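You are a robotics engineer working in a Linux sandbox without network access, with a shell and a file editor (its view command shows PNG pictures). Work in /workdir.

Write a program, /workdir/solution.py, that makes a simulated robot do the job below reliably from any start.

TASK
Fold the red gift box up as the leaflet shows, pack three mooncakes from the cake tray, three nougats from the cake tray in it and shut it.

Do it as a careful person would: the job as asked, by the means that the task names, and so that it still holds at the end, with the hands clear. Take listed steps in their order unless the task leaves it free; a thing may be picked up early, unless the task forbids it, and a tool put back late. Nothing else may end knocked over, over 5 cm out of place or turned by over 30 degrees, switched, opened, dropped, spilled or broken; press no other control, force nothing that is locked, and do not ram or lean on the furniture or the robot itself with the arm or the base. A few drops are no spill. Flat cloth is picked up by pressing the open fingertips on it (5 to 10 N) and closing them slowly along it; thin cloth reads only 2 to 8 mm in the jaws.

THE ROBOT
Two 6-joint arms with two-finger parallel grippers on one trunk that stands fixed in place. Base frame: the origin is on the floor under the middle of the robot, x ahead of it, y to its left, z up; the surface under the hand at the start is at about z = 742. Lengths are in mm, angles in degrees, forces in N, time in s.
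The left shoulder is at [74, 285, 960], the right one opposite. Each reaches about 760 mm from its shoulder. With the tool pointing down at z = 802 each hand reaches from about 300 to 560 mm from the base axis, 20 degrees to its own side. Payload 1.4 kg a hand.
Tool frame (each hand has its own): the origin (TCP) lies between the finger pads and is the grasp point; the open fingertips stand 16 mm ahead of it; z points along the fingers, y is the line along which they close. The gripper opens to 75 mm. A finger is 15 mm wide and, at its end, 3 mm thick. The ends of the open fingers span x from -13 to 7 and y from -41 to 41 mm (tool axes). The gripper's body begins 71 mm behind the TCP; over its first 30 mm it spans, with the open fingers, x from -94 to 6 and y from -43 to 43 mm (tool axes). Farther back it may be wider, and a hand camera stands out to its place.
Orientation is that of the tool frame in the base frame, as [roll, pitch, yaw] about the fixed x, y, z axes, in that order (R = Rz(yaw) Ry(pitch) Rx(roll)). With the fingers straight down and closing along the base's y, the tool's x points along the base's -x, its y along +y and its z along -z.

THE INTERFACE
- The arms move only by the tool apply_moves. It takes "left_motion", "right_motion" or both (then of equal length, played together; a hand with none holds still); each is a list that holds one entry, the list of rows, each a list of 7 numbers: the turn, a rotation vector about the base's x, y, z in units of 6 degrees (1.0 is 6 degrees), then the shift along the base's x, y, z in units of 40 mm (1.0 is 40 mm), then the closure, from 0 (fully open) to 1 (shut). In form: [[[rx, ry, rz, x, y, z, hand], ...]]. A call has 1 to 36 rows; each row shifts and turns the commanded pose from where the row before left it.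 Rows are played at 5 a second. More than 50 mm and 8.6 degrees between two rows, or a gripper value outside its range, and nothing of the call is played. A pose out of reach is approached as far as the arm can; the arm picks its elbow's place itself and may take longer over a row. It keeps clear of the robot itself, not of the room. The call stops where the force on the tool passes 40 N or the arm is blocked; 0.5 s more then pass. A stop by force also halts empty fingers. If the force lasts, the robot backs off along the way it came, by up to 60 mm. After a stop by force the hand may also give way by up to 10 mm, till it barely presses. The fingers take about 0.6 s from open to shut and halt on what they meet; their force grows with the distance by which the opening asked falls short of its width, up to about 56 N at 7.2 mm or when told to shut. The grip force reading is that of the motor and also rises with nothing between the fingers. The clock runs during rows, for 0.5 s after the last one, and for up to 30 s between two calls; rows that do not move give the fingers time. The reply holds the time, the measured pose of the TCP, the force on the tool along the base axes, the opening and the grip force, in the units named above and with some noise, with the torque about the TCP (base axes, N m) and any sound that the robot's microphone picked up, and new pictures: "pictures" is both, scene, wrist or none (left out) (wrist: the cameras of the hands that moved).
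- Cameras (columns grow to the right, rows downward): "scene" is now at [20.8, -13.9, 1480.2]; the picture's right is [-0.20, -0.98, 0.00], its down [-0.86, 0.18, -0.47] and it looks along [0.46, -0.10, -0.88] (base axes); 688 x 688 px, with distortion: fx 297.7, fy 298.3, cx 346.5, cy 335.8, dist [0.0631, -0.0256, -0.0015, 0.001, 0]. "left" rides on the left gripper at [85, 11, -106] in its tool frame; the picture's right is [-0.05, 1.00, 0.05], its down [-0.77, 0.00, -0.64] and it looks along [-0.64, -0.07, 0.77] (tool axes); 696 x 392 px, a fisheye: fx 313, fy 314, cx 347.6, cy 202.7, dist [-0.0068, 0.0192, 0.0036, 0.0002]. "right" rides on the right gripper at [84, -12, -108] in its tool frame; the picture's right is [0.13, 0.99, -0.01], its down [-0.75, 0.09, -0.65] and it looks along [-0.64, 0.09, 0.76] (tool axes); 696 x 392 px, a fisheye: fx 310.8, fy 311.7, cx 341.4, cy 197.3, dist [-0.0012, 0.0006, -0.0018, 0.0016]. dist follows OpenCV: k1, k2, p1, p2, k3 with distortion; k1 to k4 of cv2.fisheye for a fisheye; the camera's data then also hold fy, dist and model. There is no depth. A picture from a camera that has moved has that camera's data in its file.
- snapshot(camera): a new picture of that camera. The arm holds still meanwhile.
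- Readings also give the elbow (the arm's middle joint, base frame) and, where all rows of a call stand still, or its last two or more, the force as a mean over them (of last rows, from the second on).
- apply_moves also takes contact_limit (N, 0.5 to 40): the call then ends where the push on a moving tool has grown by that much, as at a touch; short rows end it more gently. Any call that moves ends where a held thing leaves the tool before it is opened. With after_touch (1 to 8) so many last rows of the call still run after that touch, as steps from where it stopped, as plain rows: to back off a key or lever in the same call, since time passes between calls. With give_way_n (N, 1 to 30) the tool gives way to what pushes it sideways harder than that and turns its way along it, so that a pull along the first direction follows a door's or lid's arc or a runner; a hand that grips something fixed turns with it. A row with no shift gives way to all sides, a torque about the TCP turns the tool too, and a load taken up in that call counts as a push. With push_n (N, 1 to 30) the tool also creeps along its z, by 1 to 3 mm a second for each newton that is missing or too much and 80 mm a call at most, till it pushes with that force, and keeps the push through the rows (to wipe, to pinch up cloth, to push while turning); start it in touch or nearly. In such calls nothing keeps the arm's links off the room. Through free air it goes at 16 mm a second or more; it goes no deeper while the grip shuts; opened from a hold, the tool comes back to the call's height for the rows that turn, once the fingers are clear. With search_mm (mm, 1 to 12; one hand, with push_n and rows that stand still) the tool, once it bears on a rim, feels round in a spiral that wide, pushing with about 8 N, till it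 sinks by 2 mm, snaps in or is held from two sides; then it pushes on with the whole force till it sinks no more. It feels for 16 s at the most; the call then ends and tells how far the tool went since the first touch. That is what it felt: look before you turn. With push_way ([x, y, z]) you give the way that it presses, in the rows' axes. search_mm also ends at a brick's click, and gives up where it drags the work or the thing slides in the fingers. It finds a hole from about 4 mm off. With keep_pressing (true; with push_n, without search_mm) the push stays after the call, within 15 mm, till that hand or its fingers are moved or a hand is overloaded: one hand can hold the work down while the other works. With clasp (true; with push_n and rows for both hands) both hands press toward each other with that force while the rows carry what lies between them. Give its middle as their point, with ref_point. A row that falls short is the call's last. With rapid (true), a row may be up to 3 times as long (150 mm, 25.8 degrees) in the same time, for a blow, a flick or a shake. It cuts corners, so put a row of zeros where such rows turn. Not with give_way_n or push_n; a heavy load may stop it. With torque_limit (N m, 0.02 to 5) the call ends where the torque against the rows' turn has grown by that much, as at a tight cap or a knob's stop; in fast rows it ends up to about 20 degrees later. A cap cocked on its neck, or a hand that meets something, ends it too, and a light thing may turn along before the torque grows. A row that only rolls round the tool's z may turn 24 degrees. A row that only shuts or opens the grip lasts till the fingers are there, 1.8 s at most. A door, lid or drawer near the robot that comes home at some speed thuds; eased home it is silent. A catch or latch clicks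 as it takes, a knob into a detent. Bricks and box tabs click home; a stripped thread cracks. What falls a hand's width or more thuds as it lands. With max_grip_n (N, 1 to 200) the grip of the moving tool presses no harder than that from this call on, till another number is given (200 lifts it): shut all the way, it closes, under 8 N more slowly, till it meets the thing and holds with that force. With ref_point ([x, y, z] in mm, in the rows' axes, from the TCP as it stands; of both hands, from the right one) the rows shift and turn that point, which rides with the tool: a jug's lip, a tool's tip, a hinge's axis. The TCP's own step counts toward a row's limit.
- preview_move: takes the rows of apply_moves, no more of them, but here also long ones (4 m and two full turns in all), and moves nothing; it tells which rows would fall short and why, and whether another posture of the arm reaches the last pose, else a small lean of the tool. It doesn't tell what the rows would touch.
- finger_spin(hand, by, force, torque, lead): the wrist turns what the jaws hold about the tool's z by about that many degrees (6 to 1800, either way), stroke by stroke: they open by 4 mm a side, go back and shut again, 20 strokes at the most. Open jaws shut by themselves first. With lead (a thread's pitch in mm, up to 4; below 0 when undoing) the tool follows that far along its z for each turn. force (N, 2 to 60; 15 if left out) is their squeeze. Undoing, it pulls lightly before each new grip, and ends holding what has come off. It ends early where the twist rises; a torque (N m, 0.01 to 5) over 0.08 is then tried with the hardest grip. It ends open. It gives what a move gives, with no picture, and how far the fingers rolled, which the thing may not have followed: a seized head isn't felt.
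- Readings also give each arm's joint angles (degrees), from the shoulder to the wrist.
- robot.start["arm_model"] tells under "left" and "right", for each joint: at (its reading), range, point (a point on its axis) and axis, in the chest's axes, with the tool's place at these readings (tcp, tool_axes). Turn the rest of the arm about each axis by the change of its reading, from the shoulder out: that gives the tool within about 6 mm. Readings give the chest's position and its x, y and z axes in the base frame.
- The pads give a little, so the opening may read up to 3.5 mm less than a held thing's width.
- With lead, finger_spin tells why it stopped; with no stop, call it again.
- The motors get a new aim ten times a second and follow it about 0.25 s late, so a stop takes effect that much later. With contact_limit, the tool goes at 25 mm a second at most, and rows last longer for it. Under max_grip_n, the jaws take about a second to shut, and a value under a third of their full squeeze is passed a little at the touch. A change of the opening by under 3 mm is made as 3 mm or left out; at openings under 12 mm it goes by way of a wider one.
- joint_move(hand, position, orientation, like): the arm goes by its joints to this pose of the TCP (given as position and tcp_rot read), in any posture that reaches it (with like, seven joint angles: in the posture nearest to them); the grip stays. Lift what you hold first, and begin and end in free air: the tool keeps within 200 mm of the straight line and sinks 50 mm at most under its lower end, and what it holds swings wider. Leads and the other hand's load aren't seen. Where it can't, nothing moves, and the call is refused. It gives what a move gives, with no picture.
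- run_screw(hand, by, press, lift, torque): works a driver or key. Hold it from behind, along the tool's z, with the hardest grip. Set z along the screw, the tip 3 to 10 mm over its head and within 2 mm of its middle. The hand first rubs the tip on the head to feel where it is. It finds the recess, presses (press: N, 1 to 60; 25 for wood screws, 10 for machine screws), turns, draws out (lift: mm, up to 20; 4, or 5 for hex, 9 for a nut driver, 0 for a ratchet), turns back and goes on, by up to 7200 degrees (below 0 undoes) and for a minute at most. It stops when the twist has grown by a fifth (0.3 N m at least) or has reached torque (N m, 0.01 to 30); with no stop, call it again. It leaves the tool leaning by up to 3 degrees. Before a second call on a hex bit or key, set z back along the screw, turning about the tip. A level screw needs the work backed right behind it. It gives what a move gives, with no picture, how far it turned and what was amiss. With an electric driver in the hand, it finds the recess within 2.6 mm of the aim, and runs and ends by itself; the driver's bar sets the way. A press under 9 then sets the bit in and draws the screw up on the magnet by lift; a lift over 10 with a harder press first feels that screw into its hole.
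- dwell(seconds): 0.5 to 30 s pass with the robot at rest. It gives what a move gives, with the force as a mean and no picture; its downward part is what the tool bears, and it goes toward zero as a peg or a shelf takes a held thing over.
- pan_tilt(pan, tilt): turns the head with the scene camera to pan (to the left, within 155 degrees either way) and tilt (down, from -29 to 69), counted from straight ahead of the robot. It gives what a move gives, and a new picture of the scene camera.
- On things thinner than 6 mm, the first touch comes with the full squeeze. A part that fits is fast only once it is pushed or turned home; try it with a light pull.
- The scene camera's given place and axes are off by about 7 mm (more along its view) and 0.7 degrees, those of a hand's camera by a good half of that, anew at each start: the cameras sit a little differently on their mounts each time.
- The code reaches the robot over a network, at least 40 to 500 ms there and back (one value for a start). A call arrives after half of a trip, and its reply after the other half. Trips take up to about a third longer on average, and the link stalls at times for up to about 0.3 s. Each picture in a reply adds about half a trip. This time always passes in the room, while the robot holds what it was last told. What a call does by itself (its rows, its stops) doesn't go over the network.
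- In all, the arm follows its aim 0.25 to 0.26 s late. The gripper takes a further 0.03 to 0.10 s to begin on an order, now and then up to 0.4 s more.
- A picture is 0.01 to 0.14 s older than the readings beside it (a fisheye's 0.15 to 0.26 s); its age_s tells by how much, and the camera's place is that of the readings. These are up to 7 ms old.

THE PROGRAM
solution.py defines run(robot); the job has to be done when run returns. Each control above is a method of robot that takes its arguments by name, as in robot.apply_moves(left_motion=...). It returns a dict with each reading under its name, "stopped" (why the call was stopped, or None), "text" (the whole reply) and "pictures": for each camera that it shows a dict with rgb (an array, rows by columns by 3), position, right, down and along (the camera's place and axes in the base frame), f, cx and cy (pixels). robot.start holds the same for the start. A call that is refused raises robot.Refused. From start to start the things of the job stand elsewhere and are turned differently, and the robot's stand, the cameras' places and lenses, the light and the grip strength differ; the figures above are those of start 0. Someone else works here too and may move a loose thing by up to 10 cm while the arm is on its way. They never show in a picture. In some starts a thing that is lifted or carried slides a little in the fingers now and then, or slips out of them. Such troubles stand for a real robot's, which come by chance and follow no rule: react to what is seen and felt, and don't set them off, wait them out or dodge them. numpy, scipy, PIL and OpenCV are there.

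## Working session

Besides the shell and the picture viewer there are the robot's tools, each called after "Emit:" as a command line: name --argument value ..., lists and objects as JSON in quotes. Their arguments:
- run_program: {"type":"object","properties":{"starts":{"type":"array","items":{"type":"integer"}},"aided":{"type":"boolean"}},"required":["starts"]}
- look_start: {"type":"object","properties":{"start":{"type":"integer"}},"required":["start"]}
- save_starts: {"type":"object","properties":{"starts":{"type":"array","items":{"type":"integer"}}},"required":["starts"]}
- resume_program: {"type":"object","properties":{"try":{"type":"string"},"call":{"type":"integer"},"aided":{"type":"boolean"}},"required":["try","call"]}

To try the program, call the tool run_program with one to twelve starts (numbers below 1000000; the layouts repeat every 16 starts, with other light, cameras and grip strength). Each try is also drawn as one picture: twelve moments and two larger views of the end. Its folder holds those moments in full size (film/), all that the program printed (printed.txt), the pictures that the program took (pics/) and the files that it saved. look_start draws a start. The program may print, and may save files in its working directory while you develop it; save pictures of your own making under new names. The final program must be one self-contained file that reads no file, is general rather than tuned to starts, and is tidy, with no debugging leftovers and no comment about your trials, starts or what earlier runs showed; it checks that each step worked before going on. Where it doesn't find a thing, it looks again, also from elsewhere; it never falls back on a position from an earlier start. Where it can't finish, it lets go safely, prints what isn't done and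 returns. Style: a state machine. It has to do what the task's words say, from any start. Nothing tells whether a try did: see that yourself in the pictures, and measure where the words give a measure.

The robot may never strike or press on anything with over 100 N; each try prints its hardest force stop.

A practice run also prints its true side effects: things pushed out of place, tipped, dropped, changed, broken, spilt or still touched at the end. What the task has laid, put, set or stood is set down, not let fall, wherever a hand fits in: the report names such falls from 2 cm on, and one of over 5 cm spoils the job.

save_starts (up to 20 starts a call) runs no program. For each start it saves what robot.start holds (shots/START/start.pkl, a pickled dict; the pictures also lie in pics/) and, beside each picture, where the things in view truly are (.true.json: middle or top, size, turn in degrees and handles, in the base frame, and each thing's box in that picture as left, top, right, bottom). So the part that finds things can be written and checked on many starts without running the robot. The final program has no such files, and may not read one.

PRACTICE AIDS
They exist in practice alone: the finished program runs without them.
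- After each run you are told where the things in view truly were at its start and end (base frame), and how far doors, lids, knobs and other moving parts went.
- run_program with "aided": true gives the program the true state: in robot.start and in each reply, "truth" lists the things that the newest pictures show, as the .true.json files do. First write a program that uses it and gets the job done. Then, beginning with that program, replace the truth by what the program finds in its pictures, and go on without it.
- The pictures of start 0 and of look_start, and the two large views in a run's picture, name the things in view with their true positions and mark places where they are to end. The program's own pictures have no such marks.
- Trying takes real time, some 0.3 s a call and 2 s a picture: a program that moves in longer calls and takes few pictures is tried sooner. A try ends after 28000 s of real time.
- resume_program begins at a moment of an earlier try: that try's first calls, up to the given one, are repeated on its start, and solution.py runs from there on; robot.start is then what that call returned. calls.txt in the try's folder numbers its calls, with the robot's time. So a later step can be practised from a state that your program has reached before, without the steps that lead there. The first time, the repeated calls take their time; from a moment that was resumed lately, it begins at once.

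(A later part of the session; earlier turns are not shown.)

```bash
cd /workdir && cat src/b_sight.py src/bb_things.py
```

```text
# ---------------------------------------------------------------- seeing

TABLE_HEIGHT = 742.0
LEAST_WHITE = 165  # a picture whose lightest grey is darker than this is brightened
Marks = namedtuple("Marks", "panel points outward face backed cut")


def table_grid(height, step):
    x, y = np.meshgrid(np.arange(100, 950, step), np.arange(-700, 900, step), indexing="ij")
    return np.stack([x, y, np.full(x.shape, height)], -1)


def disc(radius):
    return cv2.getStructuringElement(cv2.MORPH_ELLIPSE, (2 * radius + 1,) * 2)


def sample(image, pixels):
    """The values of an image at these pixels; zero outside it."""
    count = pixels.size // 2
    rows = np.resize(np.clip(pixels, -9, 9999).astype(np.float32), (count // 256 + 1, 256, 2))
    values = cv2.remap(np.float32(image), rows, None, cv2.INTER_LINEAR)
    return values.reshape(-1, *image.shape[2:])[:count].reshape(pixels.shape[:-1] + image.shape[2:])


class View:
    """One picture, with the postures in which the arms were read."""

    def __init__(self, camera, picture, postures):
        self.camera, self.picture, self.postures = camera, picture, postures
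        axes = Rotation.from_matrix(np.column_stack([picture[key] for key in ("right", "down", "along")]))
        self.pose = self.given = frame(axes.as_matrix(), picture["position"])
        rgb = cv2.GaussianBlur(np.asarray(picture["rgb"], np.float32), (0, 0), 0.7)
        rgb *= max(LEAST_WHITE / (np.percentile(rgb.min(2), 95) + 1), 1)
        table = sample(rgb, self.project(table_grid(TABLE_HEIGHT, 10)[20:60, 25:130]))
        white = np.median(np.r_[table[table.min(2) > np.maximum(0.65 * table.max(2), 90)], [(128, 128, 128)] * 20], 0)
        self.rgb = rgb * np.float32(white.mean() / white)
        red, green, blue = np.moveaxis(self.rgb, -1, 0)
        self.redness = (red - green) / (red + green + 30)
        self.colours = {  # mooncakes are wrapped in yellow and nougats in green
            "mooncake": (np.minimum(red, green) - blue - np.maximum(0.7 * red - green, 0)) / (np.maximum(red, green) + 20),
            "nougat": (1.5 * green - red - 0.5 * blue) / (green + 20) * (green > 1.12 * red),
        }
        dark = ((self.rgb.max(2) < 100) & (red - green < 22)).astype(np.uint8)
        hidden = cv2.dilate(cv2.erode(dark, disc(2 if camera == "scene" else 4)), disc(4 if camera == "scene" else 8))
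        if camera == "scene":
            for posture in postures.values():
                for point in np.concatenate([np.linspace(*posture.points[i:i + 2], 12) for i in (1, 2)]):
                    radius = 55 * picture["f"] / ((point - self.pose[:3, 3]) @ self.pose[:3, 2])
                    centre = np.clip(self.project(point + 25 * Z), -999, 1999)
                    cv2.circle(hidden, centre.astype(int).tolist(), int(abs(radius)), 1, -1)
            deck = [(x, y, DECK_TOP) for x in (0, DECK_FRONT + 25) for y in (-450, 0, 450)]
            cv2.fillConvexPoly(hidden, cv2.convexHull(self.project(np.array(deck)).astype(np.int32)), 1)
        self.clear = 1 - hidden.astype(np.float32)
        cakes = cv2.erode(np.uint8(np.maximum(*self.colours.values()) > 0.3), disc(1))
        self.bare = self.clear * (1 - cv2.dilate(cakes, disc(3 if camera == "scene" else 12)))
        self.card = np.clip((self.redness - 0.16) * 15, -1, 1) * self.bare

    def project(self, points):
        x, y, z = np.moveaxis((points - self.pose[:3, 3]) @ self.pose[:3, :3], -1, 0)
        lens = self.picture
        k = lens["dist"]
        if lens["model"] == "fisheye":
            radius = np.hypot(x, y) + 1e-9
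            angle = np.minimum(np.arctan2(radius, z), 1.6)
            scale = angle * np.polyval([*k[::-1], 1], angle ** 2) / radius
            u, v = x * scale, y * scale
        else:
            x, y = x / z, y / z
            square = np.minimum(x * x + y * y, 3)
            scale = np.polyval([k[4], k[1], k[0], 1], square)
            u = x * scale + 2 * k[2] * x * y + k[3] * (square + 2 * x * x)
            v = y * scale + 2 * k[3] * x * y + k[2] * (square + 2 * y * y)
        return np.stack([lens["cx"] + lens["f"] * u, lens["cy"] + lens["fy"] * v], -1)

    def hide(self, points):
        """Disregard the thing on which these points lie."""
        for image in (self.clear, *self.colours.values()):
            cv2.fillConvexPoly(image, cv2.convexHull(self.project(points).round().astype(np.int32)), 0)

    def scale(self, points):
        return self.picture["f"] / length(points - self.pose[:3, 3])

    def fingertip(self, tip, root):
        """The pixel of the dark fingertip that is expected at `tip`."""
        tip, root = self.project(np.array([tip, root]))
        grid = tip + np.stack(np.meshgrid(*[np.arange(-80, 80, 0.4)] * 2), -1)
        dark = (sample(self.rgb, grid).max(2) < 95).astype(np.uint8)
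        labels = cv2.connectedComponents(cv2.morphologyEx(dark, cv2.MORPH_OPEN, disc(3)))[1]
        pixels = grid[labels == np.bincount(labels[(length(grid - root) < 15) & (labels > 0)], minlength=1).argmax()]
        ahead = pixels @ unit(tip - root)
        return pixels[ahead > ahead.max() - 1.5].mean(0) + 0.7 * unit(tip - root)

    def find_card(self, angles, box, turns):
        """The pose at which card that is folded so covers the most red; `box` stands unless another is clearly better."""
        points = card_balls(panel_poses(np.eye(4), angles))[:, :3]
        points = points + 0.03 * (points.mean(0) - points)
        grid = table_grid(box[2, 3], 5)
        middle = grid.reshape(-1, 3)[cv2.GaussianBlur(sample(self.card, self.project(grid)), (0, 0), 20).argmax()]

        def pose(trials):
            return frame(turn(Z, trials[..., 3]), trials[..., :3]) @ frame(origin=points.mean(0) * (-1, -1, 0))

        def score(poses):
            return sample(self.card, self.project(apply(poses, points))).mean(-1)

        matches = [(box, score(box) + 0.12)]
        for yaw in bearing(box[:, 0]) + turns:
            best, match = climb(lambda trials: score(pose(trials)), np.r_[middle, yaw], (170, 170, 0, 50), 240, 9)
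            matches.append((pose(best), match))
        return max(matches, key=lambda match: match[1])[0]

    def cover(self, poses, names):
        """The pixels that these panels cover."""
        mask = np.zeros(self.redness.shape, np.uint8)
        for name in names:
            outline = self.project(apply(poses[name], MARK_PLACE[MARK_PANEL == list(PANELS).index(name)]))
            cv2.fillPoly(mask, [outline.round().astype(np.int32)], 1)
        return mask

    def marks(self, poses, chosen=slice(None)):
        """Those marks that no panel hides; they are backed if card shows beyond them, and cut if a raised cut edge shows."""
        stack = np.array(list(poses.values()))
        panel, eye = MARK_PANEL[chosen], self.pose[:3, 3]
        rotation = stack[panel, :3, :3]
        points = np.einsum("nij,nj->ni", rotation, MARK_PLACE[chosen]) + stack[panel, :3, 3]
        outward = np.einsum("nij,nj->ni", rotation, MARK_NORMAL[chosen])
        covered, backed = np.zeros((2, len(points)), bool)
        for index, (pose, (starts, _, normals)) in enumerate(zip(stack, BORDERS)):
            origin = (eye - pose[:3, 3]) @ pose[:3, :3]
            rays = np.array([points - eye, points + 4 * outward - eye]) @ pose[:3, :3]
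            share = -origin[2] / (rays[..., 2] + 1e-9)
            outside = ((origin + share[..., None] * rays) @ normals.T - (starts * normals).sum(1)).max(2)
            met = (share > 0) & (panel != index)
            covered |= met[0] & (outside[0] < 3) & (share[0] < 1)
            backed |= met[1] & (outside[1] < 1)
        cut = MARK_CUT[chosen] & (points[:, 2] > stack[0, 2, 3] + 8)
        cut &= dot(outward, unit(eye - points)) * CARD * self.scale(points) > 0.7
        return Marks(*(column[~covered] for column in (panel, points, outward, rotation[:, :, 2], backed, cut)))

    def edges(self, poses):
        """Those marks at which red should end in this picture: panel, point, pixel and direction."""
        panel, points, outward, face, backed, cut = self.marks(poses)
        facing = dot(face, unit(self.pose[:3, 3] - points))
        points = points + scaled(np.sign(facing) * CARD / 2, face)
        pixels, along, beyond = self.project(np.array([points, points + np.cross(face, outward), points + outward]))
        across = unit(along - pixels)[:, ::-1] * (1, -1)
        across = scaled(np.sign(dot(across, beyond - pixels)), across)
        keep = (~backed | cut) & (abs(facing) > 0.12) & (sample(self.bare, pixels) > 0.99)
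        return panel[keep], points[keep], pixels[keep], across[keep]

    def stripes(self, poses, chosen):
        """The votes of those marks at which a cut edge should show its corrugation."""
        _, points, outward, face, _, cut = self.marks(poses, chosen)
        aside = unit(np.cross(np.cross(face, outward), self.pose[:3, 3] - points))
        along, across = np.meshgrid(np.linspace(-7, 7, 8), (-2.5, 0, 2.5), indexing="ij")
        around = points + scaled(along[..., None], np.cross(face, outward)) + scaled(across[..., None], aside)
        pixels = self.project(around[:, :, cut])
        changes = np.diff(sample(self.redness, pixels), axis=0)
        ripple = (abs(changes).sum(0) - abs(changes.sum(0))).max(0)
        return np.minimum(ripple / 0.04 - 1, 1) @ sample(self.bare, pixels).min((0, 1))

    def steps(self, pixels, across, offsets):
        """How sharply red ends at each offset from each pixel."""
        line = pixels[:, None] + offsets[..., None] * across[:, None]
        before, after = line - 1.2 * across[:, None], line + 1.2 * across[:, None]
        inside = sample(self.redness, before)
        return (inside - sample(self.redness, after)) * (inside > 0.12) * (sample(self.bare, after) > 0.99)


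class Belief:
    """A Kalman filter over the box's pose and creases and over the errors of arms and cameras."""

    SPREAD = {
        "box": [30, 30, 10, 5],
        "folds": [0.2] * len(FOLDS),
        "scene": [5, 5, 9, 0.7, 0.7, 0.7],
        **{hand: [1.0, 1.0, 1.0, 2.5, 2.5, 2.5] for hand in HANDS},
        **{hand + " sag": [0.01, 0.1, 0.1, 0.7, 0.7, 0.01] for hand in HANDS},
        **{hand + " camera": [0.4, 0.4, 0.4, 0.4, 0.4, 0.4] for hand in HANDS},
    }
    PLAY = np.array([0.15, 0.1, 0.1, 0.4, 0.4, 0.4])

    def __init__(self):
        ends = np.cumsum([len(spread) for spread in self.SPREAD.values()])
        self.slot = {key: np.arange(end - len(self.SPREAD[key]), end) for key, end in zip(self.SPREAD, ends)}
        self.mean = np.zeros(ends[-1])
        self.mean[2] = TABLE_HEIGHT
        self.covariance = np.diag(np.concatenate(list(self.SPREAD.values())) ** 2.0)
        self.mount, self.play = {}, dict.fromkeys(("scene", *HANDS), 0)

    @property
    def box(self):
        *origin, yaw = self.mean[self.slot["box"]]
        return frame(turn(Z, yaw), origin)

    @property
    def angles(self):
        return dict(zip(FOLDS, self.mean[self.slot["folds"]]))

    def poses(self, angles=()):
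        return panel_poses(self.box, {**self.angles, **dict(angles)})

    def expect_box(self, pose, spread):
        slot = self.slot["box"][[0, 1, 3]]
        self.mean[slot] = *pose[:2, 3], bearing(pose[:, 0])
        self.covariance[slot, slot] += (spread * np.array([1, 1, 0.4])) ** 2

    def expect_fold(self, name, angle, spread=6):
        index = self.slot["folds"][FOLDS.index(name)]
        self.mean[index] = angle
        self.covariance[index, :] = self.covariance[:, index] = 0
        self.covariance[index, index] = spread ** 2

    def loosen(self, spread):
        """Allow for the box having shifted and its bent creases having crept."""
        slot = self.slot["folds"]
        self.covariance[slot, slot] += (spread * np.where(self.mean[slot] > 15, 0.4, 0.1)) ** 2
        self.expect_box(self.box, spread)

    def arm_error(self, hand, posture):
        """The motion from where a hand is read to where it is."""
        sag = self.mean[self.slot[hand + " sag"]] * posture.weight()
        return posture.displacement(self.mean[self.slot[hand]] + sag + self.play[hand])

    def find_mount(self, view):
        """Find how a hand camera sits from its open fingertips; tell whether they were seen."""
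        hand = view.postures[view.camera].pose
        tips, roots = np.array([[(2, y, -1.8) for y in (-38.7, 38.7)], [(-3, y, -30) for y in (-41, 41)]])
        seen = [view.fingertip(*apply(hand, pair)) for pair in zip(tips, roots)]
        fit = least_squares(lambda shift: (view.project(apply(hand, tips - shift)) - seen).ravel(), np.zeros(3))
        if length(fit.x) < 20 and abs(fit.fun).max() < 1.5:
            self.mount[view.camera] = fit.x
        return view.camera in self.mount

    def place(self, view):
        """Put a view's camera where it is believed to be."""
        if view.camera == "scene":
            error, anchor = self.mean[self.slot["scene"]], view.given
            view.anchor = view.pose = anchor @ frame(turn(error[3:], 1), error[:3])
        else:
            error, posture = self.mean[self.slot[view.camera + " camera"]], view.postures[view.camera]
            view.anchor = self.arm_error(view.camera, posture) @ posture.pose
            mount = frame(turn(error[3:], 1), error[:3] + self.mount[view.camera])
            view.pose = view.anchor @ mount @ np.linalg.inv(posture.pose) @ view.given
        return view

    def locate(self, view, turns=(0,)):
        """Find the box again in a picture of the scene, if it has gone elsewhere."""
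        box = self.box
        pose = self.place(view).find_card(self.angles, box, turns)
        if pose is not box:
            self.expect_box(pose, 15)

    def explain(self, views, spread, choices=()):
        """Fit the box and each choice of its states to pictures, from ever other guesses; tell whether they agree."""
        mean, covariance = self.mean, self.covariance
        for guess in ({}, *(state for states in choices[:1] for state in states[::len(states) // 6])):
            self.mean, self.covariance = mean.copy(), covariance.copy()
            for name, angle in guess.items():
                self.expect_fold(name, angle)
            self.locate(views[0])
            self.loosen(spread)
            doubt = self.covariance
            for states in choices:
                self.update(views)
                self.covariance = doubt
                self.find_folds(views, states)
            if self.update(views) > 0.7:
                return True
        self.mean, self.covariance = mean, covariance
        return False

    def find_folds(self, views, states):
        """Set creases to that of the states at which the box's outline and edges fit the pictures best."""
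        moving = [name for name in PANELS if any(carried_by(fold, name) for fold in states[0])]
        marks = np.isin(MARK_PANEL, [list(PANELS).index(name) for name in moving])
        trials = [self.poses(state) for state in states]
        scores = np.array([-3.0 * sum(abs(state[name] - self.angles[name]) for name in state) for state in states])
        for view in map(self.place, views):
            votes = view.card * (1 - cv2.dilate(view.cover(trials[0], set(PANELS) - set(moving)), disc(2)))
            votes /= view.scale(apply(trials[0][moving[0]], PANELS[moving[0]].hinge)) ** 2
            for number, poses in enumerate(trials):
                scores[number] += (votes * view.cover(poses, moving)).sum() + 40 * view.stripes(poses, marks)
        for name, angle in states[scores.argmax()].items():
            self.expect_fold(name, angle, 3)

    def sensitivity(self, view, poses, edges):
        """How far each edge moves in a picture with each number of the state, and with the joints' play."""
        panel, points, pixels, across = edges
        shift = ((view.project(points + 0.1 * np.eye(3)[:, None]) - pixels) * across).sum(2).T * 10

        def turning(centres, axes):
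            return np.radians(np.cross(points, shift) @ axes.T + shift @ np.cross(centres, axes).T)

        rows, play = np.zeros((len(points), len(self.mean))), np.zeros((len(points), 6))
        rows[:, self.slot["box"]] = np.c_[shift, turning(self.box[:3, 3], Z[None])]
        hinges = np.array([apply(poses[name], PANELS[name].hinge) for name in FOLDS])
        axes = np.array([poses[name][:3, :3] @ np.cross(PANELS[name].outward, Z) for name in FOLDS])
        rows[:, self.slot["folds"]] = turning(hinges, axes) * CARRIES[panel]
        camera = -np.c_[shift @ view.anchor[:3, :3], turning(view.anchor[:3, 3], view.anchor[:3, :3].T)]
        if view.camera == "scene":
            rows[:, self.slot["scene"]] = camera
        else:
            posture = view.postures[view.camera]
            play = -turning(posture.points, posture.axes)
            rows[:, self.slot[view.camera]] = play
            rows[:, self.slot[view.camera + " sag"]] = play * posture.weight()
            rows[:, self.slot[view.camera + " camera"]] = camera
        return rows, play

    def update(self, views):
        """Fit the model's edges to pictures, searching ever more narrowly; tell what share of them was found."""
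        size = len(self.mean)
        prior = np.r_[self.mean, np.zeros(6 * len(views))]
        spread = np.diag(np.r_[np.zeros(size), np.tile(self.PLAY ** 2, len(views))])
        spread[:size, :size] = self.covariance
        state, stiffness = prior.copy(), np.linalg.inv(spread)
        for width in (2.5, 1.8, 1.2, 0.8, 0.5, 0.3, 0.15, 0, 0):
            poses = self.poses()
            information, pull, matches = stiffness.copy(), stiffness @ (prior - state), [False]
            for number, view in enumerate(views):
                own = slice(size + 6 * number, size + 6 * number + 6)
                self.play[view.camera] = state[own]
                edges = self.place(view).edges(poses)
                _, points, pixels, across = edges
                if len(points) < 10:
                    continue
                scale = view.scale(points)
                rows = np.zeros((len(pixels), len(state)))
                rows[:, :size], rows[:, own] = self.sensitivity(view, poses, edges)
                reach = np.clip(width * np.sqrt(((rows @ spread) * rows).sum(1)), 2 + scale, 60)
                shares = np.linspace(-1, 1, 81)
                steps = view.steps(pixels, across, reach[:, None] * shares)
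                best = (steps / (1 + shares ** 2)).argmax(1)
                found = (steps.max(1) > 0.05) & (abs(shares[best]) < 1)
                miss = reach * shares[best]
                weight = found / (1 + (3 * shares[best]) ** 2) / (4 + 4 * scale ** 2 + reach ** 2 / 4)
                information += (rows.T * weight) @ rows
                pull += rows.T @ (weight * miss)
                matches += list(found)
            state += np.linalg.solve(information, pull)
            self.mean = state[:size].copy()
        self.covariance = np.linalg.inv(information)[:size, :size]
        return np.mean(matches)



# ---------------------------------------------------------------- cakes, tray and table

KINDS = ("mooncake", "nougat")
CAKE_SIZE, CAKE_SHAPE = 47.0, np.array([1, 1, 0.43])
TRAY_SIZE, TRAY_FLOOR, TRAY_RIM = np.array([190.0, 268, 0]), 4.0, 12.0
Cake = namedtuple("Cake", "kind foot yaw size match")
Tray = namedtuple("Tray", "pose size match")
Table = namedtuple("Table", "normals offsets")


def make_wrapper():
    """Points on a cake of size one, with their normals and areas; the band on its top counts against its colour."""
    def scatter(count):
        return [((index + 0.5) / count - 0.5, (index * 0.618034 + 0.5 / count) % 1 - 0.5) for index in range(count)]

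    patches = [((x, y, 1), Z, (-0.3 if 0.24 < x < 0.47 and abs(y) < 0.45 else 1) / 144) for x, y in scatter(144)]
    for normal in (X, Y, -X, -Y):
        patches += [(normal / 2 + x * np.cross(normal, Z) + (y + 0.5) * Z, normal, CAKE_SHAPE[2] / 55) for x, y in scatter(55)]
    return [np.array(column, float) for column in zip(*patches)]


WRAPPER_PLACE, WRAPPER_NORMAL, WRAPPER_AREA = make_wrapper()
EDGE_FACES = np.repeat([pair for pair in combinations((X, Y, Z, -X, -Y, -Z), 2) if not dot(*pair)], 6, 0)
EDGE_PLACE = (EDGE_FACES.sum(1) + Z) / 2 + scaled(np.tile(np.linspace(-0.4, 0.4, 6), 12), np.cross(*EDGE_FACES.swapaxes(0, 1)))
RIM_NORMAL = np.repeat([X, Y, -X, -Y], 17, 0)
RIM_PLACE = RIM_NORMAL / 2 + scaled(np.tile(np.linspace(-0.42, 0.42, 17), 4), np.cross(Z, RIM_NORMAL))


def fit_cake(view, guess, spread, sizes=7, tilt=0, spill=0):
    """The cake near a guess that fits a picture best. With a tilt of 90 it stands on edge; `spill` weighs colour outside it."""
    colour, sight = view.colours[guess.kind], unit(view.pose[:3, 3] - guess.foot)
    around = guess.foot + WRAPPER_PLACE * (guess.size * CAKE_SHAPE + (spread, spread, 0))
    full = max(np.percentile(sample(colour, view.project(around)), 93), 0.25)
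    votes = np.clip(6 * colour / full - 2.7, -1, 1) * np.maximum(view.clear, colour > full / 2)
    halo = EDGE_PLACE * CAKE_SHAPE + (2 + 2 / view.scale(guess.foot)) / guess.size * EDGE_FACES.sum(1)
    parts = WRAPPER_PLACE * CAKE_SHAPE, halo, WRAPPER_NORMAL, EDGE_FACES
    places, halo, normals, faces = (part @ turn(X, tilt) for part in parts)
    foot = (0, (places[:, 1].min() + places[:, 1].max()) / 2, places[:, 2].min())

    def score(trials):
        turns, sizes = turn(Z, -trials[:, 3]), trials[:, 4]
        on, beside = (sample(votes, view.project(trials[:, None, :3] + sizes[:, None, None] * (part - foot) @ turns))
                      for part in (places, halo))
        shown = np.maximum(normals @ turns @ sight, 0) * WRAPPER_AREA
        outline = (faces[:, 0] @ turns @ sight) * (faces[:, 1] @ turns @ sight) < 0
        return dot(on, shown) * (sizes / guess.size) ** 2 - spill * dot(np.maximum(beside, 0), outline) / outline.sum(1)

    best, match = climb(score, np.r_[guess.foot, 0, guess.size], (spread, spread, 0, 200, sizes))
    return Cake(guess.kind, best[:3], *best[3:], match)


def find_cakes(view, floor):
    """The cakes that a picture shows, best first: patches of their colour that are as large as a cake and no larger."""
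    grid, cakes = table_grid(floor, 4), []
    for kind in KINDS:
        patch = np.float32(sample(view.colours[kind], view.project(grid + 17 * Z)) > 0.17)
        fill = cv2.blur(patch, (9, 9)) * (cv2.dilate(cv2.blur(patch, (31, 31)), disc(35)) < 0.8) * (grid[..., 0] < 750)
        while fill.max() > 0.45:
            place = grid.reshape(-1, 3)[fill.argmax()]
            cake = fit_cake(view, Cake(kind, place, 0, CAKE_SIZE, 0), 12, spill=1.2)
            cakes += [cake] * int(cake.match > 0.3 and all(length(cake.foot - known.foot) > 36 for known in cakes))
            fill[length(grid - cake.foot) < 40] = 0
    return sorted(cakes, key=lambda cake: -cake.match)


def cake_balls(cakes):
    corners = np.array(list(product((-0.36, 0, 0.36), (-0.36, 0, 0.36), (0.25,))))
    return balls_at(np.reshape([cake.foot + cake.size * corners @ turn(Z, -cake.yaw) for cake in cakes], (-1, 3)), 8)


def fit_tray(view, guess, cakes, spread, turns):
    """The tray that fits best near a guess and around these cakes, and its score: its rim shows as a light line."""
    grey, free = np.log(view.rgb.mean(2) + 10), np.float32(view.card < -0.5)
    for cake in cakes:
        outline = cake.foot + 1.15 * cake.size * CAKE_SHAPE * WRAPPER_PLACE @ turn(Z, -cake.yaw)
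        cv2.fillConvexPoly(free, cv2.convexHull(view.project(outline).astype(np.int32)), 0)
    corners, section = cake_balls(cakes)[:, :3], ((-2, TRAY_RIM), (-6.5, TRAY_RIM), (2.5, TRAY_RIM), (-16, 6), (12, 6))

    def tray(trials, match=0):
        return Tray(frame(turn(Z, trials[..., 3]) @ guess.pose[:3, :3], trials[..., :3]), trials[..., 4:], match)

    def rim(pose, size):
        """How much each point looks like the rim, and whether it can be seen."""
        pixels = view.project(np.array([apply(pose, RIM_PLACE * size + out * RIM_NORMAL + up * Z) for out, up in section]))
        shades, shown = sample(grey, pixels), sample(free, pixels)
        line = np.clip(shades[0] - shades[1:3], -0.04, 0.06) + 0.7 * shown[3:] * np.clip(shades[3:] - shades[1:3], -0.04, 0.08)
        return 10 * line.mean(0), shown[:3].min(0)

    def score(trials):
        pose, size, _ = tray(trials)
        outside = (abs(apply(np.linalg.inv(pose), corners)) - size[:, None] / 2)[..., :2].max(2) + 8
        return (dot(*rim(pose, size[:, None])) / len(RIM_PLACE) - 0.001 * np.clip(outside, 0, 10).sum(1)
                - 0.0035 * guess.match * abs(size - guess.size).sum(1))

    fits = [climb(score, np.r_[guess.pose[:3, 3], yaw, guess.size], (spread, spread, 0, 12, 22, 26, 0), 800) for yaw in turns]
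    best, merit = max(fits, key=lambda fit: fit[1])
    line, shown = rim(*tray(best)[:2])
    return tray(best, dot(line, shown) / max(shown.sum(), 20)), merit


def fit_side(view, tray, number):
    """The tray with the side of this rim point moved onto the sharpest light line there, for it may lie on the shadow."""
    normal, shifts = RIM_NORMAL[number], np.arange(-20, 9)
    near = RIM_PLACE[(RIM_NORMAL @ normal > 0) & (length(RIM_PLACE - RIM_PLACE[number]) < 0.3)] * tray.size + TRAY_RIM * Z
    across = scaled(np.add.outer((-2, -6.5, 2.5), shifts)[..., None], normal)
    rgb = sample(view.rgb, view.project(apply(tray.pose, near + across)))
    shades, grey = np.log(rgb.mean(-1) + 10), (rgb.min(-1) > 0.65 * rgb.max(-1)).all(0)
    contrast = np.sqrt(np.clip(shades[0] - shades[1:], 0, 0.3).prod(0))
    shift = shifts[((contrast * grey).mean(1) - 0.001 * abs(shifts)).argmax()]
    return tray._replace(pose=tray.pose @ frame(origin=shift * normal / 2), size=tray.size + shift * abs(normal))


def rim_balls(tray, radius=5):
    return balls_at(apply(tray.pose, RIM_PLACE * tray.size - 3 * RIM_NORMAL + 7 * Z), radius)


def find_table(view, points):
    """The right and the front edge of the table on which these points lie. An edge may hide behind the deck."""
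    def score(normals, offsets, places):
        line = scaled(offsets, normals)[:, None] + scaled(places, np.cross(Z, normals)[:, None]) + points[0, 2] * Z
        pixels = view.project(line + scaled([[[5], [13], [21]], [[-5], [-13], [-21]]], normals)[..., None, :])
        pixels = np.moveaxis(pixels, 2, 0)
        step = length(np.diff(np.median(sample(view.rgb, pixels), 2), axis=1))[:, 0]
        return ((np.minimum(step, 14 + 0.1 * step) - 9) * (sample(view.card, pixels).max((1, 2)) < -0.5)).mean(1)

    def right_score(trials):
        normals = heading(trials[:, 0])
        return score(normals, (normals @ points.T).min(1) - trials[:, 1], -np.arange(330, 900, 15))

    (yaw, beyond), _ = climb(right_score, np.array([90, 330]), (30, 290))
    normals = heading(np.array([yaw, yaw - 90]))
    right, front = (normals @ points.T).min(1) - (beyond, 20)
    fronts = np.arange(front, 0, -2)
    scores = score(np.tile(normals[1], (len(fronts), 1)), fronts, right + np.arange(20, 1300, 15))
    return Table(normals, np.array([right, fronts[scores.argmax()]]))


def inset(table, points):
    """How far points lie inside the table's edges."""
    return (points @ table.normals.T - table.offsets).min(-1)


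def find_clutter(view, height, known):
    """Balls that cover what else stands on the table: coloured things, and the leaflet with its two large red pictures."""
    grid = table_grid(height, 5)
    pixels = view.project(grid)
    rgb, apart = sample(view.rgb, pixels), gap(balls_at(grid[:, :, None], 0), known) > 30
    cold = (rgb[..., 1] > 1.4 * rgb[..., 0] + 10) & apart
    balls = [balls_at(grid[::5, ::5][cv2.erode(np.uint8(cold), disc(3))[::5, ::5] > 0] + 20 * Z, 35)]
    pictures = cv2.morphologyEx(np.uint8((sample(view.redness, pixels) > 0.25) & apart), cv2.MORPH_OPEN, disc(4))
    count, labels = cv2.connectedComponents(pictures)
    middles = sorted((grid[labels == label].mean(0) for label in range(1, count)), key=lambda middle: middle[0])[:2]
    if len(middles) == 2:
        along = unit(np.subtract(*sorted(middles, key=lambda middle: -middle[1])))
        foot = frame(turn(Z, bearing(along) - 90), np.mean(middles, 0))
        balls.append(balls_at(apply(foot, [(0.3 * z - 45, y, z) for y in range(-200, 193, 32) for z in range(0, 260, 40)]), 30))
    return np.concatenate(balls)
```

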